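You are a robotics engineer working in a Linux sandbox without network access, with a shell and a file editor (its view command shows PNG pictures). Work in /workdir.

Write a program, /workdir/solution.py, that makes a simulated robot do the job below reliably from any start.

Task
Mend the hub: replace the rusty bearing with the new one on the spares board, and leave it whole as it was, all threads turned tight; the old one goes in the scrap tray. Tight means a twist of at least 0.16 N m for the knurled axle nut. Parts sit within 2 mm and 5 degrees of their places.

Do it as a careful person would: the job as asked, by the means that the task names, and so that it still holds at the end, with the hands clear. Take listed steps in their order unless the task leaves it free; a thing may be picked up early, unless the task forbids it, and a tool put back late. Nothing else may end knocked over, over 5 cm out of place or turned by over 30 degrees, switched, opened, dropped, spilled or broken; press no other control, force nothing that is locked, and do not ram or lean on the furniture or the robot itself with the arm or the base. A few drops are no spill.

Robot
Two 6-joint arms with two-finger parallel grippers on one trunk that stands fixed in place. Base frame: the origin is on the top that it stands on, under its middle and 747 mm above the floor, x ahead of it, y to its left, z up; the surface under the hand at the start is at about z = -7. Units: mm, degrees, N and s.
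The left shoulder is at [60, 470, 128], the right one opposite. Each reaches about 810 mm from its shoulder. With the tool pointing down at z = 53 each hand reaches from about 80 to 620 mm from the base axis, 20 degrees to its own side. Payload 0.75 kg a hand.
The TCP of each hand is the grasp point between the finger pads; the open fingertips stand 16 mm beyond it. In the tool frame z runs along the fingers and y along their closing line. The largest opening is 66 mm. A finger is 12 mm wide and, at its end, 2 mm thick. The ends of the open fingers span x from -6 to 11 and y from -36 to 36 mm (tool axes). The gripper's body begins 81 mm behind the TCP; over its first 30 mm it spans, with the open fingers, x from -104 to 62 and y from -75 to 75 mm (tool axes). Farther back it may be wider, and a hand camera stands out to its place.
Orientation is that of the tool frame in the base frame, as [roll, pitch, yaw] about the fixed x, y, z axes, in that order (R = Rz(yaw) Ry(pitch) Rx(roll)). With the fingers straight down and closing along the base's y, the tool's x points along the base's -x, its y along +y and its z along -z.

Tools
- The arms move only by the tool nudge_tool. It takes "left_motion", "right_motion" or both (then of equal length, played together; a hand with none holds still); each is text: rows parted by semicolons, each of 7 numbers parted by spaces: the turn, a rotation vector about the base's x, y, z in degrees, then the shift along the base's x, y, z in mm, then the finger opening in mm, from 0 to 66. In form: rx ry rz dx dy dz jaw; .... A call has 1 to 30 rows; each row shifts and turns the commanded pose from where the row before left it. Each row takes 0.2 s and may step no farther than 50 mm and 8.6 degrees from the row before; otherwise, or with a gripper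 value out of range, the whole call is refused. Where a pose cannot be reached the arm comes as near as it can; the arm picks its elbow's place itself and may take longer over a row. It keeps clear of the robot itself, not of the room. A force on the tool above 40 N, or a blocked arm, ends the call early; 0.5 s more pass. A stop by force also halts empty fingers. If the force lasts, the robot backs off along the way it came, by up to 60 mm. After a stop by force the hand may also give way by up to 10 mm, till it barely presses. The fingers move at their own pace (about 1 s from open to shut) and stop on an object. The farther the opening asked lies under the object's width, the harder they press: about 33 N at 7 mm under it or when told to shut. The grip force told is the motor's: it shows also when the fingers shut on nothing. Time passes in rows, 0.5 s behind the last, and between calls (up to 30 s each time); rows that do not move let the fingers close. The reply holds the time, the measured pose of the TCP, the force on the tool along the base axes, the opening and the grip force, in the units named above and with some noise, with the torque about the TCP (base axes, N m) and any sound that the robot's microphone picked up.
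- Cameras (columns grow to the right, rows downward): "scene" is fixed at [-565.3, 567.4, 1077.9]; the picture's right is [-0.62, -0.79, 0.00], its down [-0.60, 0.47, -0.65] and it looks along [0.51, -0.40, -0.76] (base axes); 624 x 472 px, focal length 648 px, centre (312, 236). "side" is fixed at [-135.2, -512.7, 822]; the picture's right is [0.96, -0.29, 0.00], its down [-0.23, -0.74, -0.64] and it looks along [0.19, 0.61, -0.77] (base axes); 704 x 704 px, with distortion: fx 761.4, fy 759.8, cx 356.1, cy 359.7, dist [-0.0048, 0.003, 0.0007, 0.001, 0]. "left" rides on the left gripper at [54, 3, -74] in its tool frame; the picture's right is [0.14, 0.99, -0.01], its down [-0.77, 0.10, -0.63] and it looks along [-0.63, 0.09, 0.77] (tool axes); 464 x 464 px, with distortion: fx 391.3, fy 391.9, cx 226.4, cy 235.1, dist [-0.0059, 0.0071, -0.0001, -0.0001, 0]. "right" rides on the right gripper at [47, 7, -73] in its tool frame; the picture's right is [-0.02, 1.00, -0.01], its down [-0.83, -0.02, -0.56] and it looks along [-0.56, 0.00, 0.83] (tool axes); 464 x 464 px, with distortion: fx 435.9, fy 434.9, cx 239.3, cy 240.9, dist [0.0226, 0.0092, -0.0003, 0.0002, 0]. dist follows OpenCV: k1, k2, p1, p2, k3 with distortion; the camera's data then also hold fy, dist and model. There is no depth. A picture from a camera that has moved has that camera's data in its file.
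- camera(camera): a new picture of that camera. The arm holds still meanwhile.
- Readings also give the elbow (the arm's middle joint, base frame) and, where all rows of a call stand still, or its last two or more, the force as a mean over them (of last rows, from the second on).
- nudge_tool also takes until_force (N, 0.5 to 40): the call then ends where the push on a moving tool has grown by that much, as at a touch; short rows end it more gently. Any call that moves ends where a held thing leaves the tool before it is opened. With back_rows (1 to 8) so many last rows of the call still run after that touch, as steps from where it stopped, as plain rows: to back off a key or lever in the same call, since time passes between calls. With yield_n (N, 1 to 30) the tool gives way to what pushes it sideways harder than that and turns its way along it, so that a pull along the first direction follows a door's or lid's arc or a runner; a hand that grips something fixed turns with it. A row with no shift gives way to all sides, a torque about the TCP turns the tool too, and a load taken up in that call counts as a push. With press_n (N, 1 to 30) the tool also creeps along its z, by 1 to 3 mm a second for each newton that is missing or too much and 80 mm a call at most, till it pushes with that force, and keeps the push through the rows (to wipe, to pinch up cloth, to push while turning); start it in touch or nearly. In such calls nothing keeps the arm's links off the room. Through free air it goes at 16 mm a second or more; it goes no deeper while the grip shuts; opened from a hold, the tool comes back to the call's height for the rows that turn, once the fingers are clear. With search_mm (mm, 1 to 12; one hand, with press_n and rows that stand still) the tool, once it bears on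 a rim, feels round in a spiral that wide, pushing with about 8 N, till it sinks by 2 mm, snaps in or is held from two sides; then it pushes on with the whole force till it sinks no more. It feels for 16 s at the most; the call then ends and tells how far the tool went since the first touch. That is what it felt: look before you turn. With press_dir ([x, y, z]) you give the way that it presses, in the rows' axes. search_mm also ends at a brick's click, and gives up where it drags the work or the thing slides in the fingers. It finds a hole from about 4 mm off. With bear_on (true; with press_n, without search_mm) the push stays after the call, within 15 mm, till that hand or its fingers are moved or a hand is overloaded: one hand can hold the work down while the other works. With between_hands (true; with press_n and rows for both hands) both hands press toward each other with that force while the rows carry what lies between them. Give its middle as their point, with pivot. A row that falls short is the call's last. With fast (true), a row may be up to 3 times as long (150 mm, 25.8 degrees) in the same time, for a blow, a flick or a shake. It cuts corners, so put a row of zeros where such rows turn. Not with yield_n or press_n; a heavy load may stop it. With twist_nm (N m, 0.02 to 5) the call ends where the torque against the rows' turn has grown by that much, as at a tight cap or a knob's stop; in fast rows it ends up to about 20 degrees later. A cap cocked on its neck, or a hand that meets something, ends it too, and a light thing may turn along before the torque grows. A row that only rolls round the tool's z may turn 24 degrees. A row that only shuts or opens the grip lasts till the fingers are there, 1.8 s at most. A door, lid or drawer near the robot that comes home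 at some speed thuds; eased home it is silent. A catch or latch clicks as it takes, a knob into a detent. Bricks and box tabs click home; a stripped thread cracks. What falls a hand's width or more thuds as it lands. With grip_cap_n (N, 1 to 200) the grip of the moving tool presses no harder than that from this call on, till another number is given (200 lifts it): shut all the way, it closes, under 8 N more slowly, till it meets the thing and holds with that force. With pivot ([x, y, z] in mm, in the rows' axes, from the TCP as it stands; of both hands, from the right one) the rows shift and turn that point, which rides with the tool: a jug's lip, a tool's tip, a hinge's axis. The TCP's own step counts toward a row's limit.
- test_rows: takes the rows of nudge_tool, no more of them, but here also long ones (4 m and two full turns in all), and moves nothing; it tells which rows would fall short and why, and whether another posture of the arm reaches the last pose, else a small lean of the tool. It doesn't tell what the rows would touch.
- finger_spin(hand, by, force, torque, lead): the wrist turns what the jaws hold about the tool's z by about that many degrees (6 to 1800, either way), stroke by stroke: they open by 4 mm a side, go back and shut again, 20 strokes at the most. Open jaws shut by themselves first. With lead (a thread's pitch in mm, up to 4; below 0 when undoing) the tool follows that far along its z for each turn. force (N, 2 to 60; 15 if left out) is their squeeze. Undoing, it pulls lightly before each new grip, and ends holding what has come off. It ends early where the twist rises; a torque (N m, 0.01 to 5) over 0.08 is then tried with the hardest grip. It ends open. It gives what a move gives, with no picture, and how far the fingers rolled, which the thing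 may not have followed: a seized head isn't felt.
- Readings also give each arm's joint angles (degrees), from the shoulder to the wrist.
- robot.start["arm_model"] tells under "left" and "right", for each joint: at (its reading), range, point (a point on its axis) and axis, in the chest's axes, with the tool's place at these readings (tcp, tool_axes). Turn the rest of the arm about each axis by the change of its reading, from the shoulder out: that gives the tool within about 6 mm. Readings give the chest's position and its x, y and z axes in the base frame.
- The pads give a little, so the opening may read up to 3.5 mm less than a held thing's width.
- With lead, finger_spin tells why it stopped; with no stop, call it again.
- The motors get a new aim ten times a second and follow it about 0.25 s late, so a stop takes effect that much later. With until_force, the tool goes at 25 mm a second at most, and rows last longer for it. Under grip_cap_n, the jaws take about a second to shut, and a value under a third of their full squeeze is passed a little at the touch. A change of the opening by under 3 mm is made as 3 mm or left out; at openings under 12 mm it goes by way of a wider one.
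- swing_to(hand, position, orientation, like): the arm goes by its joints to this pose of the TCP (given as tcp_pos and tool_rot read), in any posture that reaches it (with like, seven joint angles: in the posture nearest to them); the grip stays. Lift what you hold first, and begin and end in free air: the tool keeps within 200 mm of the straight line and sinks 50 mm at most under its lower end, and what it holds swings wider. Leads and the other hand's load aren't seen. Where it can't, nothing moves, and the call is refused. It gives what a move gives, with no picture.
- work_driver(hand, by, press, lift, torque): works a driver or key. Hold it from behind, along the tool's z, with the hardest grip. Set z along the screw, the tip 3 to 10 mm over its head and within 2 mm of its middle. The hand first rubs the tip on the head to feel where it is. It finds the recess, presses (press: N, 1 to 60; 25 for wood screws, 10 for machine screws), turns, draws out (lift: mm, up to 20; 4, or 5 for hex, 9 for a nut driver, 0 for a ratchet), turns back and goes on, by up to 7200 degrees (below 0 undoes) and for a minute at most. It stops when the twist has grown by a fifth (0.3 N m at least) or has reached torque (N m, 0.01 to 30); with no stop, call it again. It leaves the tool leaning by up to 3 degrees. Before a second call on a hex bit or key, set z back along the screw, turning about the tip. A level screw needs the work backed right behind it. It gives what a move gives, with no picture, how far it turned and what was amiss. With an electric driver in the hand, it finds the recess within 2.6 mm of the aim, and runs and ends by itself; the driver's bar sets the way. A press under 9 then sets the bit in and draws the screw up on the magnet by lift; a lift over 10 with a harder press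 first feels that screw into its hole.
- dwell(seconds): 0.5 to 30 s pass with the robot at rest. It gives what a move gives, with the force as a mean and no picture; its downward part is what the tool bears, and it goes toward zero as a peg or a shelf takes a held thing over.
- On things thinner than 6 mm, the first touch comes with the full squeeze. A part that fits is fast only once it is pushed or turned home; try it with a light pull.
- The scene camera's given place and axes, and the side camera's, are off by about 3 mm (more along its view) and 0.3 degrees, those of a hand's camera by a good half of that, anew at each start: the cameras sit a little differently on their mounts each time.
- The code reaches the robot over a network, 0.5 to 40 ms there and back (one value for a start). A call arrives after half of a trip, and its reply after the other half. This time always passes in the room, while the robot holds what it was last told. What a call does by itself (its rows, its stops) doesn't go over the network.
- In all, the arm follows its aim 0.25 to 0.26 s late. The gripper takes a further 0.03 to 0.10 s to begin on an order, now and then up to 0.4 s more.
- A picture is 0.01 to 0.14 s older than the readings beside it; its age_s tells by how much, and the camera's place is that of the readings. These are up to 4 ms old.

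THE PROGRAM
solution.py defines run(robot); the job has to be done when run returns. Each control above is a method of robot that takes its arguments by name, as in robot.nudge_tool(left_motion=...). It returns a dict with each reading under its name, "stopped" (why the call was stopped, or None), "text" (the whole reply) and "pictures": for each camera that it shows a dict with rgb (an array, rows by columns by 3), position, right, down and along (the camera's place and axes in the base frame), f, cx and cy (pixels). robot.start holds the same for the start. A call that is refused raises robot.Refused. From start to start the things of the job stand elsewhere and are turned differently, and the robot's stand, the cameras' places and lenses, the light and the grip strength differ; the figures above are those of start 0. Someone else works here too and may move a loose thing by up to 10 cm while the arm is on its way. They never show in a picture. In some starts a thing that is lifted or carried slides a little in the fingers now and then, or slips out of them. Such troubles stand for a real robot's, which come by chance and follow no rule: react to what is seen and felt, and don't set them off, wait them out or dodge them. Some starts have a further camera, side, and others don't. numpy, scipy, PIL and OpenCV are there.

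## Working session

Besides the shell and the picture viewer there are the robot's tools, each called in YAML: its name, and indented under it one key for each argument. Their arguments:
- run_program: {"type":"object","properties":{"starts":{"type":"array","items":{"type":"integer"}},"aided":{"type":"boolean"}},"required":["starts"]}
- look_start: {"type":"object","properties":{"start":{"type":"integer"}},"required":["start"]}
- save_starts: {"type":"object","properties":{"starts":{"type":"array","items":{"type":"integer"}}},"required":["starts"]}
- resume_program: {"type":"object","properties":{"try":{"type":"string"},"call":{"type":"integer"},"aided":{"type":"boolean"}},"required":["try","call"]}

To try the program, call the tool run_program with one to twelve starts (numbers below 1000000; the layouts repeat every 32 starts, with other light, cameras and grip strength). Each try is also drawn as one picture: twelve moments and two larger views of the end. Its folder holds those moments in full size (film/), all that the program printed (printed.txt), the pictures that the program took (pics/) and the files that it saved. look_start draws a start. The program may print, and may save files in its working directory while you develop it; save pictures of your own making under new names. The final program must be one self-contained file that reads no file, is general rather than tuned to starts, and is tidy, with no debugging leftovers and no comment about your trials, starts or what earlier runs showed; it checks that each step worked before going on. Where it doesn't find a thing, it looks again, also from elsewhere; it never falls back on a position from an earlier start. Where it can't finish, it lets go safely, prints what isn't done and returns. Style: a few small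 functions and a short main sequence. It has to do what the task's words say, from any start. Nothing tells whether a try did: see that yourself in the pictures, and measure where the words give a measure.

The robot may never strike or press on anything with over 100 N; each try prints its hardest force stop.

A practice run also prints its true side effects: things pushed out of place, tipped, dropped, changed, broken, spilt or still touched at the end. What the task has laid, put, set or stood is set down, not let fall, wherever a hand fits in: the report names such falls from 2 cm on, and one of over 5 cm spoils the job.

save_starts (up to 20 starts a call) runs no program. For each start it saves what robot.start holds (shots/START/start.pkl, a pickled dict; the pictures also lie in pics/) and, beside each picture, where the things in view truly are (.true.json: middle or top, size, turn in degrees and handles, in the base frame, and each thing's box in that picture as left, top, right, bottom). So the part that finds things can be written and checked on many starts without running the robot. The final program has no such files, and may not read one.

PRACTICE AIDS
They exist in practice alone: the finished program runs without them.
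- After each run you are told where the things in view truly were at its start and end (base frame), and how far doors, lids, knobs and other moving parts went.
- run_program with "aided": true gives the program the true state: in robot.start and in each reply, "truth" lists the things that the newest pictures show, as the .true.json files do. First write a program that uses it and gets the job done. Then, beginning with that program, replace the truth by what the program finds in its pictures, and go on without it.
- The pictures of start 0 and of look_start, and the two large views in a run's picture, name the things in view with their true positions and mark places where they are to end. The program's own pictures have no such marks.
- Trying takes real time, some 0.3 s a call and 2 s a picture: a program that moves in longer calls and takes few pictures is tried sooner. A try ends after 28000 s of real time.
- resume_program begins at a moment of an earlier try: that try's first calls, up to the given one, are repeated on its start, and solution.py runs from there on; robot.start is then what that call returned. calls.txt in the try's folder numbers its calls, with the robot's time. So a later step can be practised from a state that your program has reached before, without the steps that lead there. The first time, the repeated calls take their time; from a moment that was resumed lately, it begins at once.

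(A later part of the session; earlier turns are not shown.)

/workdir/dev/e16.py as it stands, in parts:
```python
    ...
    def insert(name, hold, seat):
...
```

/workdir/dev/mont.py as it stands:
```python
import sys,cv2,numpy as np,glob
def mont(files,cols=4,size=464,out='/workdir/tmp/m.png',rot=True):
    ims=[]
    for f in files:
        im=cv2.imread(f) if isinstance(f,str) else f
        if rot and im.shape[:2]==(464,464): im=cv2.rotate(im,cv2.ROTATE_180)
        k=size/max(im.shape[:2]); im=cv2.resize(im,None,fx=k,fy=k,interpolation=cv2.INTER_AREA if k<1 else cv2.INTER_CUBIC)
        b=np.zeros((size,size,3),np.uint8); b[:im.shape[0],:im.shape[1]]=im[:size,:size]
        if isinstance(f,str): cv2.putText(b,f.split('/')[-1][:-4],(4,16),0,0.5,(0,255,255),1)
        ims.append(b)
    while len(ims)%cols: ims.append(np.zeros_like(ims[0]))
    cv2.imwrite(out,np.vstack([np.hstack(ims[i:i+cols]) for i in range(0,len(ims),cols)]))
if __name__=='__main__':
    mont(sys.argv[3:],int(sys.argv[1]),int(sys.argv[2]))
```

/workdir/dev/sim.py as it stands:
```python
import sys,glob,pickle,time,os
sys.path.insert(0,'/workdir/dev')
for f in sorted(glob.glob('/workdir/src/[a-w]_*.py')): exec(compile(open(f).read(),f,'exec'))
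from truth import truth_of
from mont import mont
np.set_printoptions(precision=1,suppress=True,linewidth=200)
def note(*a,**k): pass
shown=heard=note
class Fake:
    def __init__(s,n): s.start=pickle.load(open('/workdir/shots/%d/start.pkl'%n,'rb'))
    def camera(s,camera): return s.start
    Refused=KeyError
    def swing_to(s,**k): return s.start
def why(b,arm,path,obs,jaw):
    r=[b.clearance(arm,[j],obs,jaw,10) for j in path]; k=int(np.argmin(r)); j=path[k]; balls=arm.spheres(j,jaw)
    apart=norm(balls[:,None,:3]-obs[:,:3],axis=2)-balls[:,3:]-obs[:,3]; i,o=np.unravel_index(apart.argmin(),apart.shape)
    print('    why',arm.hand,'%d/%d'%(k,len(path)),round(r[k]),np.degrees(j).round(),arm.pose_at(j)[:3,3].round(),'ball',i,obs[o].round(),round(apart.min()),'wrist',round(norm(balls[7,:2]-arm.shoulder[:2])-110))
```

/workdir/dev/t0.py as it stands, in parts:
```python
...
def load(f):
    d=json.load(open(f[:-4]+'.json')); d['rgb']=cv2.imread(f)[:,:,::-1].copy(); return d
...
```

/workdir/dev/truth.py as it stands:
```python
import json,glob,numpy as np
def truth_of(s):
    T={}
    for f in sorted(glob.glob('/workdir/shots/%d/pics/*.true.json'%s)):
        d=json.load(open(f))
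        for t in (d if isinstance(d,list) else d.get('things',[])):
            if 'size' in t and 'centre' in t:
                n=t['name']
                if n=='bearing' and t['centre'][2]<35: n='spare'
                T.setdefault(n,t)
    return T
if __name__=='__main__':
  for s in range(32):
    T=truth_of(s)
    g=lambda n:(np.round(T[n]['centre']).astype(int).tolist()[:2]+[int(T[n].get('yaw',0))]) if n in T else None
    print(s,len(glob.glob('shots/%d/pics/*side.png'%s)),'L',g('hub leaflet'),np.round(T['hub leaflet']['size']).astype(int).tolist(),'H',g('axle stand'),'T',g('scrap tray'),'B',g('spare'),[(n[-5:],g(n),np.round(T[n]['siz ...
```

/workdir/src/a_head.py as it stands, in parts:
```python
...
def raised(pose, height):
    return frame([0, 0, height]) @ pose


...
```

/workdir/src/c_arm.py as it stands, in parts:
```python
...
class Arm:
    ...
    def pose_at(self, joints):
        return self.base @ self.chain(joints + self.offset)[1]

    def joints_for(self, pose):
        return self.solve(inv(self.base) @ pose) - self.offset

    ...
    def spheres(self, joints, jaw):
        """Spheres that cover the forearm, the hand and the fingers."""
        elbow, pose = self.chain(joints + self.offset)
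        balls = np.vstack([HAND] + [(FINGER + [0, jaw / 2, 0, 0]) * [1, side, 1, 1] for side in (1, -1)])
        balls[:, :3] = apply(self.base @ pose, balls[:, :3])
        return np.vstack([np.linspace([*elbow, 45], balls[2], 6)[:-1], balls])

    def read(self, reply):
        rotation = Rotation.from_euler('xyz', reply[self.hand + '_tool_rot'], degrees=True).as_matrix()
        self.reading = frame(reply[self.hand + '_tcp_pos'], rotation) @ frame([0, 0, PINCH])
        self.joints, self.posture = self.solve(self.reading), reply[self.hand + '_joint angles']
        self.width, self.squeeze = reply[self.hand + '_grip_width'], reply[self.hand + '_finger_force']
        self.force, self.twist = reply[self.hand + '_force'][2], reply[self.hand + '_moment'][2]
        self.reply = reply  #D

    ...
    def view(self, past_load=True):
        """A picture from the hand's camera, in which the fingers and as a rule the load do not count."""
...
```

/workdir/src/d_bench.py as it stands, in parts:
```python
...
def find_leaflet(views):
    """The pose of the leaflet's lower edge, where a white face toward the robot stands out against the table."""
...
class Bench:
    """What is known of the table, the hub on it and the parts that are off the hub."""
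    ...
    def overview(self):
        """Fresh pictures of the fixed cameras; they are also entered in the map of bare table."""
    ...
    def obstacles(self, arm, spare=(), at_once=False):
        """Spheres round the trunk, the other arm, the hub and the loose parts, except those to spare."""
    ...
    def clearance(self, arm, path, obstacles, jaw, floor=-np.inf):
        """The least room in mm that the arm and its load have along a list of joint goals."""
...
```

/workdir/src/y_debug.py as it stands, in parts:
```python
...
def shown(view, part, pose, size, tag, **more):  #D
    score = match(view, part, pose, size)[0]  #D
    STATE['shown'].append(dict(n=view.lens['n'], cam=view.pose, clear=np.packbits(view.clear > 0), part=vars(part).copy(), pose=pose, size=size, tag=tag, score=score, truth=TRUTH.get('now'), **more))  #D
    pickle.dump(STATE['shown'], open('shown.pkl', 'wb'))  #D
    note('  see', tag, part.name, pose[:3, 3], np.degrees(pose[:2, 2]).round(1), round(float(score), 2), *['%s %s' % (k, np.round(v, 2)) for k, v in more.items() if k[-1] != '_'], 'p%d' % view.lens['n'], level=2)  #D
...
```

run_program:
  starts: [0,1,2,6]
  aided: true

```text
start 0: the program ran to its end; ended at 603 s after 438 calls; force stops 0; side effects: none; picture: runs/030_start0/film.png
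truly, at the start (base frame, mm): axle stand middle [124.0, -10.0, 66.0], turned -114.0 degrees; bearing middle [26.0, -232.0, 6.0], turned -92.0 degrees; hub shell middle [124.0, -10.0, 78.0], turned -114.0 degrees; bearing middle [124.0, -10.0, 110.0], turned -114.0 degrees; dust cap middle [124.0, -10.0, 122.0], turned -114.0 degrees; knurled axle nut middle [124.0, -10.0, 138.0], turned 176.0 degrees; scrap tray top [31.0, 247.0, -4.0], turned 138.0 degrees; hub leaflet middle [358.0, -44.0, 125.0], turned -74.0 degrees; orange t-shirt middle [358.0, 458.0, 25.0], its own corners (two of the hem, then the upper outer ends) [[348.0, 544.0, -6.0], [362.0, 466.0, -6.0], [257.0, 415.0, -6.0], [435.0, 511.0, -6.0]], the middle of its top edge [325.0, 370.0, -5.0], 21% lying open; scrap tray middle [31.0, 247.0, 3.0], turned -42.0 degrees; spares board middle [49.0, -253.0, -3.0], turned -74.0 degrees
truly, at the end (base frame, mm): axle stand middle [123.0, -10.0, 66.0], turned -112.0 degrees; bearing middle [26.0, -232.0, 6.0], turned -92.0 degrees; spacer tube middle [244.0, -183.0, 20.0], turned -137.0 degrees; hub shell middle [-45.0, -160.0, 24.0], turned -86.0 degrees; bearing middle [-45.0, -160.0, 57.0], turned -86.0 degrees; dust cap middle [187.0, -131.0, -1.0], turned -125.0 degrees; knurled axle nut middle [106.0, -140.0, -2.0], turned -137.0 degrees; rusty bearing middle [-127.0, -108.0, -3.0], turned -142.0 degrees; scrap tray top [31.0, 247.0, -4.0], turned 138.0 degrees; orange t-shirt middle [358.0, 458.0, 25.0], its own corners (two of the hem, then the upper outer ends) [[348.0, 544.0, -6.0], [362.0, 466.0, -6.0], [257.0, 415.0, -6.0], [435.0, 511.0, -6.0]], the middle of its top edge [325.0, 370.0, -5.0], 21% lying open; hub leaflet middle [358.0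, -44.0, 125.0], turned -74.0 degrees
The hub is not mended: the left arm finds no clear way.

start 1: the program ran to its end; ended at 532 s after 398 calls; force stops 0; side effects: none; picture: runs/030_start1/film.png
truly, at the start (base frame, mm): axle stand middle [188.0, 82.0, 68.0], turned -145.0 degrees; hub shell middle [188.0, 82.0, 79.0], turned -145.0 degrees; bearing middle [67.0, -260.0, 9.0], turned 52.0 degrees; dust cap middle [188.0, 82.0, 122.0], turned -145.0 degrees; knurled axle nut middle [188.0, 82.0, 136.0], turned 67.0 degrees; rusty bearing middle [188.0, 82.0, 111.0], turned -145.0 degrees; scrap tray top [180.0, 251.0, 0.0], turned 84.0 degrees; hub leaflet middle [397.0, -95.0, 129.0], turned -89.0 degrees; scrap tray middle [180.0, 251.0, 7.0], turned -96.0 degrees; orange t-shirt middle [525.0, 384.0, 29.0], its own corners (two of the hem, then the upper outer ends) [[532.0, 470.0, -2.0], [531.0, 391.0, -2.0], [417.0, 363.0, -3.0], [611.0, 421.0, -3.0]], the middle of its top edge [475.0, 304.0, -2.0], 21% lying open; spares board middle [37.0, -245.0, 1.0], turned -66.0 degrees
truly, at the end (base frame, mm): axle stand middle [188.0, 81.0, 68.0], turned -145.0 degrees; hub shell middle [188.0, 81.0, 79.0], turned -141.0 degrees; bearing middle [164.0, -54.0, 1.0], turned 117.0 degrees; dust cap middle [328.0, 173.0, 3.0], turned -139.0 degrees; knurled axle nut middle [74.0, 152.0, 2.0], turned 15.0 degrees; rusty bearing middle [171.0, 252.0, 5.0], turned -148.0 degrees; scrap tray top [180.0, 250.0, 0.0], turned 84.0 degrees; orange t-shirt middle [525.0, 384.0, 29.0], its own corners (two of the hem, then the upper outer ends) [[532.0, 470.0, -2.0], [531.0, 391.0, -2.0], [417.0, 363.0, -3.0], [611.0, 421.0, -3.0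]], the middle of its top edge [475.0, 304.0, -2.0], 21% lying open; scrap tray middle [180.0, 250.0, 7.0], turned -96.0 degrees; hub leaflet middle [412.0, -97.0, 129.0], turned -92.0 degrees
The hub is not mended: the right arm finds no clear way.

start 2: the program ran to its end; ended at 1354 s after 870 calls; force stops 0; side effects: none; picture: runs/030_start2/film.png
truly, at the start (base frame, mm): axle stand middle [181.0, -166.0, 67.0], turned -102.0 degrees; bearing middle [181.0, -310.0, 11.0], turned 158.0 degrees; hub shell middle [181.0, -166.0, 78.0], turned -102.0 degrees; bearing middle [181.0, -166.0, 109.0], turned -102.0 degrees; dust cap middle [181.0, -166.0, 120.0], turned -102.0 degrees; knurled axle nut middle [181.0, -166.0, 132.0], turned -102.0 degrees; scrap tray top [88.0, 135.0, 2.0], turned 100.0 degrees; orange t-shirt middle [295.0, 445.0, 30.0], its own corners (two of the hem, then the upper outer ends) [[259.0, 523.0, 0.0], [297.0, 454.0, 0.0], [212.0, 373.0, -1.0], [352.0, 519.0, -1.0]], the middle of its top edge [291.0, 351.0, 0.0], 21% lying open; spares board middle [217.0, -305.0, 2.0], turned -55.0 degrees
truly, at the end (base frame, mm): axle stand middle [181.0, -166.0, 67.0], turned -102.0 degrees; bearing middle [181.0, -310.0, 11.0], turned 158.0 degrees; spacer tube middle [302.0, -204.0, 24.0], turned -124.0 degrees; hub shell middle [350.0, -317.0, 28.0], turned -161.0 degrees; bearing middle [350.0, -317.0, 59.0], turned -161.0 degrees; dust cap middle [176.0, -28.0, 4.0], turned -96.0 degrees; knurled axle nut middle [292.0, -86.0, 4.0], turned 161.0 degrees; rusty bearing middle [-23.0, -172.0, 3.0], turned -111.0 degrees; scrap tray top [88.0, 135.0, 2.0], turned 100.0 degrees; orange t-shirt middle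 [295.0, 445.0, 30.0], its own corners (two of the hem, then the upper outer ends) [[259.0, 523.0, 0.0], [297.0, 454.0, 0.0], [212.0, 373.0, -1.0], [352.0, 519.0, -1.0]], the middle of its top edge [291.0, 351.0, 0.0], 21% lying open; spares board middle [217.0, -305.0, 2.0], turned -55.0 degrees
The hub is not mended: the scrap tray is not to be seen.

start 6: the program ran to its end; ended at 431 s after 319 calls; force stops 0; side effects: hub shell is still touched; picture: runs/030_start6/film.png
truly, at the start (base frame, mm): axle stand middle [178.0, -79.0, 79.0], turned -111.0 degrees; hub shell middle [178.0, -79.0, 92.0], turned -111.0 degrees; bearing middle [199.0, -321.0, 13.0], turned 72.0 degrees; dust cap middle [178.0, -79.0, 140.0], turned -111.0 degrees; knurled axle nut middle [178.0, -79.0, 157.0], turned 128.0 degrees; rusty bearing middle [178.0, -79.0, 127.0], turned -111.0 degrees; scrap tray top [118.0, 199.0, 3.0], turned 58.0 degrees; orange t-shirt middle [438.0, 413.0, 32.0], its own corners (two of the hem, then the upper outer ends) [[417.0, 497.0, 1.0], [441.0, 421.0, 1.0], [342.0, 359.0, 1.0], [508.0, 475.0, 1.0]], the middle of its top edge [415.0, 322.0, 2.0], 21% lying open; spares board middle [185.0, -297.0, 3.0], turned -113.0 degrees
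truly, at the end (base frame, mm): axle stand middle [308.0, 190.0, 79.0], turned 39.0 degrees; bearing middle [308.0, 191.0, 57.0], turned 42.0 degrees; spacer tube middle [308.0, 190.0, 92.0], turned -46.0 degrees; hub shell middle [325.0, 415.0, 309.0], turned -49.0 degrees; bearing middle [199.0, -321.0, 13.0], turned 72.0 degrees; dust cap middle [337.0, -123.0, 7.0], turned -132.0 degrees; knurled axle nut middle [68.0, -155.0, 6.0], turned 101.0 degrees; rusty bearing middle [354.0, 409.0, 330.0], turned -54.0 degrees; scrap tray top [118.0, 199.0, 3.0], turned 58.0 degrees; orange t-shirt middle [438.0, 413.0, 32.0], its own corners (two of the hem, then the upper outer ends) [[417.0, 497.0, 1.0], [441.0, 421.0, 1.0], [342.0, 359.0, 1.0], [508.0, 475.0, 1.0]], the middle of its top edge [415.0, 322.0, 2.0], 21% lying open; spares board middle [185.0, -297.0, 3.0], turned -113.0 degrees; scrap tray middle [118.0, 199.0, 10.0], turned -122.0 degrees
CRASH
```

```bash
cd /workdir; for d in runs/030*; do echo == $d; cat $d/dbg.txt | tr -d "',[]" | cut -c1-200; done
```

```text
== runs/030_start0
2/2 STEP survey (axle st 124 -10 66 0)
24/39 size 0.9874337248661886 array(0.99 0.99 0.99)
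24/39 STEP calibrate  (axle st 124 -10 66 0)
37/71 STEP gauge_fingers (axle st 124 -10 66 0)
59/104  gauge 0.775098597394873 46.1
60/106 STEP remove axle nut (axle st 124 -10 66 0) (knurled 124 -10 138 0)
160/231  set axle nut  107.92 -146.47    1.93
163/235 STEP remove dust cap (axle st 123 -10 66 0) (dust ca 123 -10 122 0)
206/283  set dust cap  188.53 -135.92   -0.01
209/287 STEP is_sound  (axle st 123 -10 66 0)
211/291  colours 0.7911882 0.0028171872
211/291 STEP remove hub shell (axle st 123 -10 66 0) (hub she 123 -10 78 0)
271/358  set hub shell  -43.63 -165.49    0.8 
274/362 STEP remove spacer tube (axle st 123 -10 66 0)
330/428  set spacer tube  244.96 -188.62    2.  
333/433 STEP remove rusty bearing (axle st 123 -10 66 0) (bearing 26 -232 6 0) (bearing -45 -160 57 0)
398/513  set rusty bearing -124.65 -114.75    1.77
405/531    travel left -136.89  -91.     49.17 -119.   52.   58.   29.   55.  -67. room -40 ends 38 57
405/531 TROUBLE the left arm finds no clear way | remove:1303 scrap:972 fetch:954 pick_up:897 travel:615
409/535 STEP remove rusty bearing (axle st 123 -10 66 0) (bearing 26 -232 6 0) (bearing -45 -160 57 0) (rusty b -127 -108 -3 0)
414/554    travel left -136.94  -91.18   48.95 -119.   52.   58.   29.   55.  -67. room -40 ends 38 56
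414/554 TROUBLE the left arm finds no clear way | remove:1303 scrap:972 fetch:954 pick_up:897 travel:615
418/558 STEP remove rusty bearing (axle st 123 -10 66 0) (bearing 26 -232 6 0) (bearing -45 -160 57 0) (rusty b -127 -108 -3 0)
423/576    travel left -136.9   -91.26   48.84 -119.   52.   58.   29.   55.  -67. room -40 ends 38 56
423/576 TROUBLE the left arm finds no clear way | remove:1303 scrap:972 fetch:954 pick_up:897 travel:615
427/580 STEP remove rusty bearing (axle st 123 -10 66 0) (bearing 26 -232 6 0) (bearing -45 -160 57 0) (rusty b -127 -108 -3 0)
432/599    travel left -136.94  -90.91   48.95 -119.   52.   58.   29.   55.  -67. room -40 ends 38 57
432/599 TROUBLE the left arm finds no clear way | remove:1303 scrap:972 fetch:954 pick_up:897 travel:615
438/603 END (axle st 123 -10 66 0) (bearing 26 -232 6 0) (spacer  244 -183 20 0) (hub she -45 -160 24 0) (bearing -45 -160 57 0) (dust ca 187 -131 -1 0) (knurled 106 -140 -2 0) (rusty b -127 -108 -3 0
== runs/030_start1
2/2 STEP survey (axle st 188 82 68 0)
24/38 size 0.9583940649603924 array(0.97 0.97 0.97)
24/38 STEP calibrate  (axle st 188 82 68 0)
37/62 STEP gauge_fingers (axle st 188 82 68 0)
60/96  gauge -1.4258960248425723 44.9
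61/98 STEP remove axle nut (axle st 188 82 68 0) (knurled 188 82 136 0)
171/239  set axle nut  75.94 156.04   0.89
174/243 STEP remove dust cap (axle st 188 82 68 0) (dust ca 188 82 122 0)
221/294  set dust cap 328.84 175.48  -2.63
224/299 STEP is_sound  (axle st 188 82 68 0)
226/303  colours 0.0 0.74121994
226/303 STEP remove rusty bearing (axle st 188 82 68 0) (bearing 67 -260 9 0) (rusty b 188 82 111 0)
232/317  helper sees  2.01  0.24 -0.24  78.42  25.71 116.46  -0.7  -31.55   0.01
235/323  helper holds 27.5 -0.18  0.91  0.41 (axle st 188 82 68 0)
316/426  set rusty bearing 172.36 254.88   2.22
321/432 STEP mount new bearing (axle st 188 81 68 0) (bearing 188 81 48 0) (bearing 67 -260 9 0) (rusty b 171 252 5 0)
341/467    travel right  -4.22 169.01  58.01  89.  61.  37.  22.  63. -53. room -31 ends 30 41
341/467 TROUBLE the right arm finds no clear way | mount:1309 slide_on:1104 over_axle:1069 fetch:953 set_down:912 travel:615
348/475 STEP mount new bearing (axle st 188 81 68 0) (bearing 65 -260 92 1) (rusty b 171 252 5 0)
348/475    travel right  -4.22 169.01  58.01  89.  61.  37.  22.  63. -53. room -25 ends 16 41
348/475 TROUBLE the right arm finds no clear way | mount:1309 slide_on:1104 over_axle:1069 fetch:953 set_down:912 travel:615
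355/482 STEP mount new bearing (axle st 188 81 68 0) (bearing 65 -261 132 1) (rusty b 171 252 5 0)
355/482    travel right  -4.22 169.01  58.01  89.  61.  37.  22.  63. -53. room -26 ends -4 40
355/482 TROUBLE the right arm finds no clear way | mount:1309 slide_on:1104 over_axle:1069 fetch:953 set_down:912 travel:615
362/489 STEP mount new bearing (axle st 188 81 68 0) (bearing 66 -263 170 1) (rusty b 171 252 5 0)
362/489    travel right  -4.22 169.01  58.01  89.  61.  37.  22.  63. -53. room -27 ends -16 37
362/489 TROUBLE the right arm finds no clear way | mount:1309 slide_on:1104 over_axle:1069 fetch:953 set_down:912 travel:615
392/522  set new bearing 167.85 -49.67  -0.5 
398/532 END (axle st 188 81 68 0) (bearing 188 81 48 0) (hub she 188 81 79 0) (bearing 164 -54 1 0) (dust ca 328 173 3 0) (knurled 74 152 2 0) (rusty b 171 252 5 0)
== runs/030_start2
2/2 STEP survey (axle st 181 -166 67 0)
24/33 size 0.9382873951351207 array(0.93 0.93 0.93)
24/33 STEP calibrate  (axle st 181 -166 67 0)
37/58 STEP gauge_fingers (axle st 181 -166 67 0)
58/89  gauge 3.244330192473157 43.9
59/92 STEP remove axle nut (axle st 181 -166 67 0) (knurled 181 -166 132 0)
187/256  set axle nut 284.8  -79.3    2.48
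190/260 STEP remove dust cap (axle st 181 -166 67 0) (dust ca 181 -166 120 0)
239/314  set dust cap 167.92 -21.71  -0.03
242/319 STEP is_sound  (axle st 181 -166 67 0)
244/322  colours 0.77967167 0.023423193
244/322 STEP remove hub shell (axle st 181 -166 67 0) (hub she 181 -166 78 0)
301/386  set hub shell  347.66 -308.31    2.08
304/390 STEP remove spacer tube (axle st 181 -166 67 0)
361/456  set spacer tube  296.87 -196.05    2.6 
364/460 STEP remove rusty bearing (axle st 181 -166 67 0) (bearing 181 -310 11 0) (bearing 350 -317 59 0)
514/714 TROUBLE the scrap tray is not to be seen | remove:1303 scrap:973 find_tray:759
518/717 STEP remove rusty bearing (axle st 181 -166 67 0) (bearing 181 -310 11 0) (bearing 350 -317 59 0) (rusty b 270 -507 209 30)
624/923 TROUBLE the scrap tray is not to be seen | remove:1303 scrap:973 find_tray:759
628/926 STEP remove rusty bearing (axle st 181 -166 67 0) (bearing 181 -310 11 0) (bearing 350 -317 59 0) (rusty b 265 -509 211 31)
734/1117 TROUBLE the scrap tray is not to be seen | remove:1303 scrap:973 find_tray:759
738/1120 STEP remove rusty bearing (axle st 181 -166 67 0) (bearing 181 -310 11 0) (bearing 350 -317 59 0) (rusty b 264 -508 212 30)
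844/1317 TROUBLE the scrap tray is not to be seen | remove:1303 scrap:973 find_tray:759
863/1342  set rusty bearing  -28.58 -171.4     5.15
870/1354 END (axle st 181 -166 67 0) (bearing 181 -310 11 0) (spacer  302 -204 24 0) (hub she 350 -317 28 0) (bearing 350 -317 59 0) (dust ca 176 -28 4 0) (knurled 292 -86 4 0) (rusty b -23 -172 3 0)
== runs/030_start6
2/2 STEP survey (axle st 178 -79 79 0)
24/34 size 1.0839784686619662 array(1.07 1.08 1.08)
24/34 STEP calibrate  (axle st 178 -79 79 0)
37/56 STEP gauge_fingers (axle st 178 -79 79 0)
57/87  gauge 2.692429503418964 51.1
58/89 STEP remove axle nut (axle st 178 -79 79 0) (knurled 178 -79 157 0)
170/230  set axle nut   75.33 -160.01    4.27
173/234 STEP remove dust cap (axle st 178 -79 79 0) (dust ca 178 -78 140 0)
216/281  set dust cap  342.8  -123.57    1.42
219/285 STEP is_sound  (axle st 178 -79 79 0)
221/289  colours 0.0 0.71743643
221/289 STEP remove rusty bearing (axle st 178 -79 79 0) (bearing 199 -321 13 0) (rusty b 178 -78 128 0)
226/302  helper sees  2.34 -0.74  0.71 -80.11  22.51 118.26  -3.08 -30.87   1.46
229/308  helper holds 30.3 0.15 0.15 0.49 (axle st 178 -79 79 0)
258/341   ! left stopped in row 2 (right hand): the held thing left the tool; the commanded pose is now the measured one 186.11 -77.97  85.04 1.5 -2.2 0.1
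258/341 TROUBLE the left arm was stopped on its way | remove:1302 take_off:1059 pull_out:1041 move:439
271/361 STEP remove rusty bearing (axle st 178 -78 79 0) (bearing 178 -78 57 0) (bearing 199 -321 13 0) (rusty b 178 -78 128 1)
276/374  helper sees  2.41 -0.23  0.71 -80.62  22.96 117.95  -3.24 -31.39   1.56
279/380  helper holds 29.2 -0.49  0.7  -0.62 (axle st 178 -78 79 0)
308/413   ! right stopped in row 2 (right hand): the held thing left the tool; the commanded pose is now the measured one 186.06 -73.24 158.16 0.8 1.6 0.9
308/413 TROUBLE the right arm was stopped on its way | remove:1302 take_off:1059 pull_out:1042 move:439
313/418 Traceback (most recent call last):
  File "solution.py" line 1383 in run
    mend(bench)
    ~~~~^^^^^^^
  File "solution.py" line 1372 in mend
    persist(bench remove part)
    ~~~~~~~^^^^^^^^^^^^^^^^^^^^^
  File "solution.py" line 1355 in persist
    recover(bench)
    ~~~~~~~^^^^^^^
  File "solution.py" line 1325 in recover
    arm.relax()
    ~~~~~~~~~^^
  File "solution.py" line 464 in relax
    self.play()
    ~~~~~~~~~^^^^
  File "solution.py" line 409 in play
    reply = self.robot.nudge_tool(**{self.hand + _motion: text} **options)
  File "solution.py" line 1265 in call
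    o = getattr(self._r name)(**k); STATEn += 1; STATEt = o.get(time_s STATEt)  #D
           ~~~~~~~~~~~~^^
    raise Refused(got"refused")
Refused: row 1 steps farther than a row can; nothing moved

318/431 END (axle st 308 190 79 0) (bearing 308 191 57 0) (spacer  308 190 92 0) (hub she 325 415 309 56) (bearing 199 -321 13 0) (dust ca 337 -123 7 0) (knurled 68 -155 6 0) (rusty b 354 409 330 55)
```

```bash
cd /workdir && for s in 1 6; do grep -n "  pull [0-9]\|grasp rusty\|hand rusty" runs/030_start$s/all.txt | tr -d "',[]" | tr -s ' ' | cut -c1-200; done; grep "tray" runs/030_start2/all.txt | head -8;  grep " nut [0-9-]\|pull left" runs/030_start2/all.txt | tr -d "',[]" | tr -s ' '| cut -c1-150 | head -20; python3 - <<'E'
import sys,glob,os; sys.path.insert(0,'dev')
from mont import mont
fs=[f for f in sorted(glob.glob('runs/030_start2/pics/*.png'),key=lambda f:int(os.path.basename(f).split('_')[0])) if '/000_' not in f]
import pickle
S=[s for s in pickle.load(open('runs/030_start2/shown.pkl','rb')) if s['part']['name']=='rusty bearing']
n=S[0]['n']; mont(fs[n-1:n+7],4,400,rot=False)
E
```

```text
131:251/344 grasp rusty bearing 29.6 28.2 0.84 0.63 8.42
132:252/344 see hand rusty bearing 190.31 85.11 108.8 -0. 0.1 0.74 scores 0.74 0.67 0.56 0.39 slid -0.66 -0.01 0.78 0.14 -0.2 0. free -0.83 -0.01 1. 0.14 -0.57 0. p38
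133:254/346 pull 3 -0.01 -1. -1.52 0.11 0.7 0.78 -0.3 3.1 -5.1 -3.1 2.1 3.9 -0.5 29.6
134:256/348 pull 6 -0.42 -1.21 -2.22 -0.05 0.19 0.68 -0.1 0.3 0.1 -14.6 0.5 3.4 3.9 29.6
135:258/350 pull 9 -0.4 -1.29 -2.82 -0.36 0.03 0.63 0.2 1.7 -3.5 -16.9 1.0 7.6 4.6 29.6
136:260/352 pull 12 -0.38 -1.41 -3.02 -0.74 -0.26 0.67 0.7 1.6 -3.9 -18.3 1.3 11.2 11.9 29.6
137:262/354 pull 15 -0.06 -1.45 7.01 -0.69 -1.01 -0.02 12.2 -2.4 4.1 -8.8 0.3 5.6 16.3 29.6
156:298/408 see hand rusty bearing 173.62 252.65 49.71 -0.1 -0.6 0.72 scores 0.72 0.64 0.54 0.54 slid -0.15 -0.1 0.28 -0.26 0.14 -0. free -0.15 -0.1 0.28 -0.31 0.15 -0. p48
135:246/330 grasp rusty bearing 33.3 28.9 -0.11 0.27 10.37
136:247/330 see hand rusty bearing 184.67 -79.79 124.57 -0.2 0.1 0.75 scores 0.75 0.67 0.56 0.37 slid 0.17 -0.26 -0.92 0.19 0.05 -0. free 0.05 -0.25 -0.87 0.15 -0.28 -0. p38
137:249/332 pull 3 -0.04 -0.27 0.67 -0.08 0.24 -0.41 1.2 -1.0 -6.3 -7.5 0.1 -2.1 -0.2 33.3
138:251/334 pull 6 0.03 -0.3 0.04 0. 0.37 0.6 0.4 -0.3 -3.3 -12.2 0.1 -2.6 2.1 33.3
139:253/336 pull 9 -0.19 -0.01 -0.74 -0.04 0.66 0.73 0.3 0.5 -1.2 -14.7 1.4 -3.3 8.0 33.3
140:255/338 pull 12 -0.02 0.06 -1.07 -0.12 0.97 0.87 0.6 0.5 -5.3 -22.8 0.9 -7.0 11.3 33.3
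141:257/340 pull 15 0.18 -0.46 -1.27 -0.63 1.81 -0.66 2.8 0.6 -2.4 -23.8 3.1 -10.8 14.5 33.3
161:295/401 grasp rusty bearing 32.9 27.5 0.77 0.13 10.41
162:296/401 see hand rusty bearing 184.5 -79.8 125.09 0.1 -0.9 0.79 scores 0.79 0.72 0.61 0.53 slid -0.24 0.17 -1.51 -0.64 -0.6 -0. free -0.24 0.21 -1.58 -0.86 -0.7 -0. p44
163:298/403 pull 3 0.57 0.37 -0.67 -0.4 0.7 -0.98 0.2 -1.8 -7.3 -11.5 -2.0 3.9 -0.1 32.9
164:300/405 pull 6 0.57 0.37 -1.37 -0.34 0.61 -0.8 0.1 -0.7 -3.2 -13.5 0.4 0.0 3.4 32.9
165:302/407 pull 9 0.48 0.47 -2.07 -0.34 1.02 -0.68 0.1 0.4 0.6 -17.2 -0.9 -1.9 7.2 32.9
166:304/409 pull 12 0.5 0.35 -2.08 -0.25 1.01 -0.93 1.1 -0.3 -1.1 -19.3 0.2 -3.7 10.3 32.9
167:306/411 pull 15 0.33 0.52 -2.18 -0.22 1.12 -1.09 1.9 0.4 -1.3 -22.1 0.5 -7.0 14.6 32.9
412/524   tray [ 85. 135.   0.] 28.284271247461902
414/528   tray [ 91.21 144.1    0.  ] 32.2490309931942
416/530   tray [ 97.14 151.53   0.  ] 31.622776601683793
418/535   tray [ 85. 135.   0.] 26.90724809414742
420/539   tray [ 92.88 141.59   0.  ] 32.55764119219941
422/542   tray [ 96.8  154.95   0.  ] 30.59411708155671
429/558   tray [ 90. 135.   0.] 28.284271247461902
431/562   tray [ 95.75 141.76   0.  ] 32.55764119219941
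79/113 nut 0.7 175.37 -159.93 -0.19 0.47 5.78 24.1 16.2 (axle st 181 -166 67 0) (knurled 181 -166 132 0)
97/136 nut 2.2 175.36 -159.76 0.24 0.31 5.39 24.1 15.9 (axle st 181 -166 67 0) (knurled 181 -166 133 0)
108/151 nut 3.9 175.2 -159.78 -0.87 0.26 5.19 24.1 15.7 (axle st 181 -166 67 0) (knurled 181 -166 135 0)
119/167 nut 5.4 175.27 -159.95 -0.07 0.27 5.51 23.1 12.8 (axle st 181 -166 67 0) (knurled 181 -166 136 0)
129/182 nut 6.5 175.52 -159.99 -0.49 0.37 6.12 23.4 12.9 (axle st 181 -166 67 0) (knurled 181 -166 137 0)
133/188 pull left 3.9
143/200 nut 8.3 175.23 -159.68 0.31 0.27 5.64 23.7 15.9 (axle st 181 -166 67 0) (knurled 181 -166 139 0)
147/207 pull left 3.9
157/218 nut 9.5 175.33 -159.88 0.01 0.44 5. 23.7 16.0 (axle st 181 -166 67 0) (knurled 181 -166 140 0)
165/228 pull left -1.1
```

View /workdir/tmp/m.png

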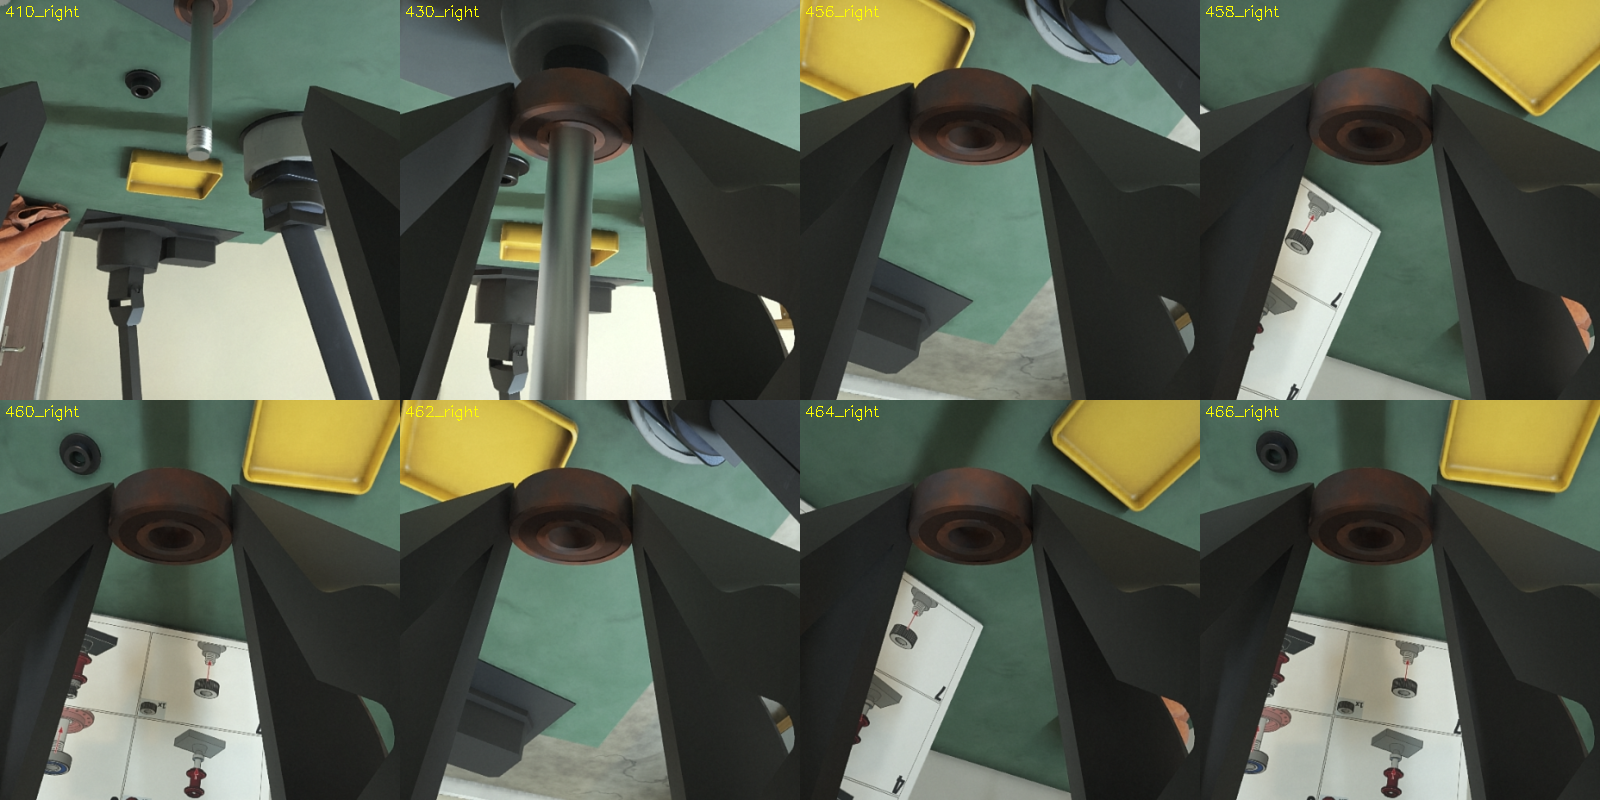

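```bash
cd /workdir && head -4 runs/030_start1/calls.txt | cut -c1-160; sed -n '251,253p' runs/030_start1/calls.txt | cut -c1-120; python3 - <<'E'
import pickle
last=None
for s in pickle.load(open('runs/030_start1/shown.pkl','rb')):
    for t in s['truth']:
        if t['name']=='hub leaflet':
            print(s['n'],s['tag'],t['centre'][:2],end='; ')
E
echo; sed -n '/STEP remove dust/,/helper holds/p' runs/030_start1/all.txt | grep "travel\|see" | cut -c1-150; grep travel runs/030_start1/all.txt | head -3
```

```text
1 1.2 s swing_to
2 2.0 s swing_to
3 2.0 s camera
4 2.0 s camera
251 343.9 s nudge_tool
252 344.0 s camera
253 345.4 s nudge_tool
8 cal [397.0, -95.0]; 9 cal [397.0, -95.0]; 10 cal [397.0, -95.0]; 11 cal [397.0, -95.0]; 12 cal [397.0, -95.0]; 13 cal [397.0, -95.0]; 8 cal [397.0, -95.0]; 9 cal [397.0, -95.0]; 10 cal [397.0, -95.0]; 11 cal [397.0, -95.0]; 12 cal [397.0, -95.0]; 13 cal [397.0, -95.0]; 14 cal [397.0, -95.0]; 15 cal [397.0, -95.0]; 16 cal [397.0, -95.0]; 17 cal [397.0, -95.0]; 18 cal [397.0, -95.0]; 19 cal [397.0, -95.0]; 14 cal [397.0, -95.0]; 15 cal [397.0, -95.0]; 16 cal [397.0, -95.0]; 17 cal [397.0, -95.0]; 18 cal [397.0, -95.0]; 19 cal [397.0, -95.0]; 20 hub [397.0, -95.0]; 21 hub [397.0, -95.0]; 22 hub [397.0, -95.0]; 22 axle [397.0, -95.0]; 23 hub [397.0, -95.0]; 23 axle [397.0, -95.0]; 24 hub [397.0, -95.0]; 24 axle [397.0, -95.0]; 25 hub [397.0, -95.0]; 25 axle [397.0, -95.0]; 26 hub [397.0, -95.0]; 26 axle [397.0, -95.0]; 27 hub [397.0, -95.0]; 27 axle [397.0, -95.0]; 28 hand [397.0, -95.0]; 29 hub [397.0, -95.0]; 30 hub [397.0, -95.0]; 31 hand [397.0, -95.0]; 32 hand [397.0, -95.0]; 33 hub [412.0, -97.0]; 34 hub [412.0, -97.0]; 35 hub [412.0, -97.0]; 36 hub [412.0, -97.0]; 37 hub [412.0, -97.0]; 38 hand [412.0, -97.0]; 48 hand [412.0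, -97.0]; 49 loose [412.0, -97.0]; 50 loose [412.0, -97.0]; 51 loose [412.0, -97.0]; 52 hand [412.0, -97.0]; 53 hand [412.0, -97.0]; 
174/243    travel left [180.51 107.54 185.41] [-73.  16.  79.   1.  84.  -2.] room 24 ends 43 9
176/246   see hub hub shell [190.37  85.57  51.83] [ 0.1 -0.2] 0.55 p29
176/246    travel left [190.52  85.33 188.01] [-73.  21.  73.   1.  85.  -2.] room 43 ends 44 4
178/248   see hub hub shell [190.68  85.9   52.28] [-0.1 -0.2] 0.52 p30
189/259   see hand dust cap [190.48  84.8  118.51] [-0.5 -0. ] 0.72 scores [0.72 0.64 0.41 0.47] slid [-0.84 -0.42  0.72 -0.41 -0.21  0.  ] free [-0.9
199/271    travel left [327.34 176.44  57.64] [-49.  25.  92.   0.  61.  19.] room 21 ends 7 14
201/275   see hand dust cap [329.42 173.06  45.35] [ 0.2 -0.2] 0.76 scores [0.76 0.69 0.42 0.44] slid [-0.33 -0.02  0.3   0.24 -0.04  0.  ] free [-0.4
224/299    travel left [181.76 108.46 185.41] [-73.  16.  79.   1.  83.  -2.] room 24 ends 24 16
226/303   see hub hub shell [190.26  85.41  51.94] [ 0.  -0.2] 0.56 p33
226/303    travel left [181.59 108.09 185.41] [-73.  16.  79.   1.  83.  -2.] room 45 ends 45 3
228/305   see hub hub shell [190.22  85.29  51.97] [-0.  -0.3] 0.55 p34
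228/305    travel left [330.2 409.9 318. ] [-14.  -3.  74.   1. 107.  -2.] room 45 ends 45 20
229/310    travel right [177.33  29.98  97.19] [ 78.  26. 117.  -0. -32.  -0.] room 26 ends 34 29
232/317   see hub hub shell [191.38  86.1   51.53] [ 0.5 -0.6] 0.48 p35
232/317  helper sees [ 2.01  0.24 -0.24] [ 78.42  25.71 116.46  -0.7  -31.55   0.01]
6/2    travel left [330.2 409.9 318. ] [-13.  -2.  74.   0. 108.  -1.] room 40 ends 40 11
7/6    travel right [ 330.2 -410.1  318. ] [ 13.  -2.  74.   0. 108.   1.] room 25 ends 25 21
12/11    travel left [159.12 159.32 255.04] [-72.   5.  79.   0.  96.  -1.] room 42 ends 42 16
```

View /workdir/runs/030_start1/film.png

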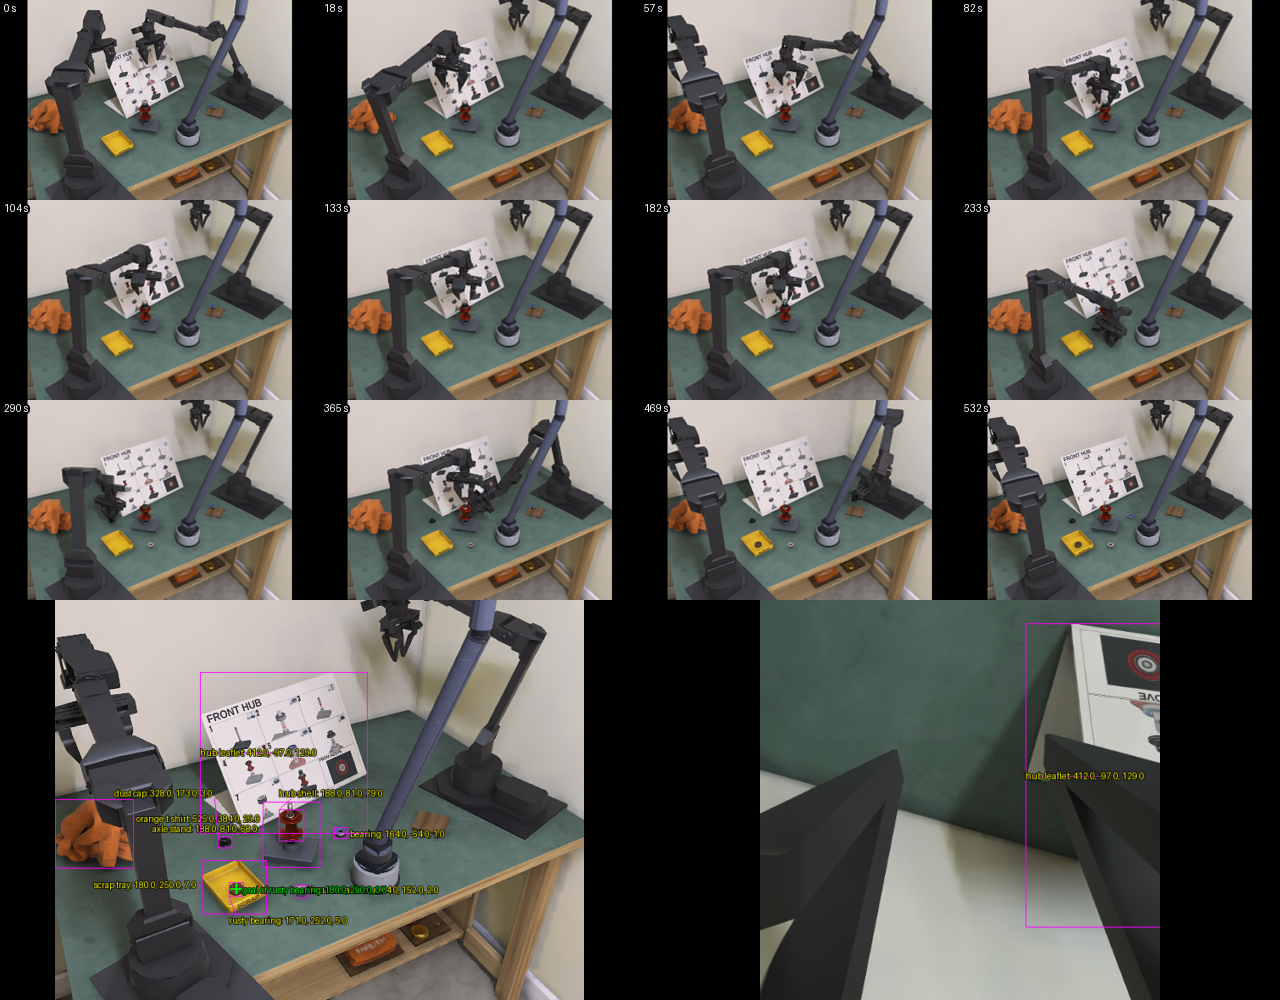

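```bash
cd /workdir && cat > tmp/t.py <<'E'
exec(open('/workdir/dev/sim.py').read())
b=Bench(Fake(1)); v=b.overview(); b.leaflet=find_leaflet(2*v+[a.view() for a in b.arms]); print(b.leaflet)
a=b.arms[0]; j=np.radians([-49,25,92,0,61,19]); j=a.joints_for(raised(a.pose_at(j),-50)); print(a.pose_at(j)[:3,3]); B=a.spheres(j,20); print(B[5:13]); print(b.clearance(a,[j],b.obstacles(a),20))
E
python3 tmp/t.py; grep -n "def clearance" -A22 src/d_bench.py
```

```text
[[  1.   0.   0. 300.]
 [  0.   1.   0. -92.]
 [  0.   0.   1.   0.]
 [  0.   0.   0.   1.]]
[325.2 165.1  11.5]
[[322.3 168.4 138.4  38. ]
 [321.2 169.6 183.4  40. ]
 [320.3 170.7 223.4  45. ]
 [369.  186.8 124.   30. ]
 [276.3 149.3 122.9  30. ]
 [307.1 220.3 100.7  13. ]
 [340.8 122.3 147.1  16. ]
 [353.7  90.6 143.2  30. ]]
-18.85469316653683
74:    def clearance(self, arm, path, obstacles, jaw, floor=-np.inf):
75-        """The least room in mm that the arm and its load have along a list of joint goals."""
76-        room = []
77-        for joints in path:
78-            balls = arm.spheres(joints, jaw)
79-            room += [3 * np.degrees(np.minimum(joints - LIMITS[0], LIMITS[1] - joints).min()),
80-                     abs(arm.shoulder[1]) + 55 - abs(balls[0, 1]), (balls[:13, 2] - balls[:13, 3]).min() - 10,
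81-                     norm(balls[7, :2] - arm.shoulder[:2]) - 110]
82-            if arm.load:
83-                lowest = apply(arm.pose_at(joints) @ arm.hold, [0, 0, arm.load.radius / 2])
84-                balls = np.vstack([balls, [*lowest, arm.load.radius + 2]])
85-            apart = norm(balls[:, None, :3] - obstacles[:, :3], axis=2) - balls[:, 3:] - obstacles[:, 3]
86-            x, y, z = apply(inv(self.leaflet), balls[:, :3]).T
87-            off_leaflet = np.max([0.9 * (LEAFLET_LEAN * z - x) - 5, x - LEAFLET_DEPTH, abs(y) - LEAFLET_WIDTH / 2 - 20,
88-                                  z - LEAFLET_HEIGHT - 5], axis=0) - balls[:, 3]
89-            room += [apart.min(), off_leaflet.min(), (balls[:, 2] - balls[:, 3]).min() - floor]
90-        return min(room)
91-
92-    def roomiest(self, arm, poses, spare=(), jaw=66, rise=50):
93-        """Of tool poses in order of liking, the first with ample room there and above, else the roomiest."""
94-        obstacles, best = self.obstacles(arm, spare), (None, 0)
95-        for pose in poses:
96-            path = map(arm.joints_for, (pose, raised(pose, rise), withdrawn(pose, rise)))
```

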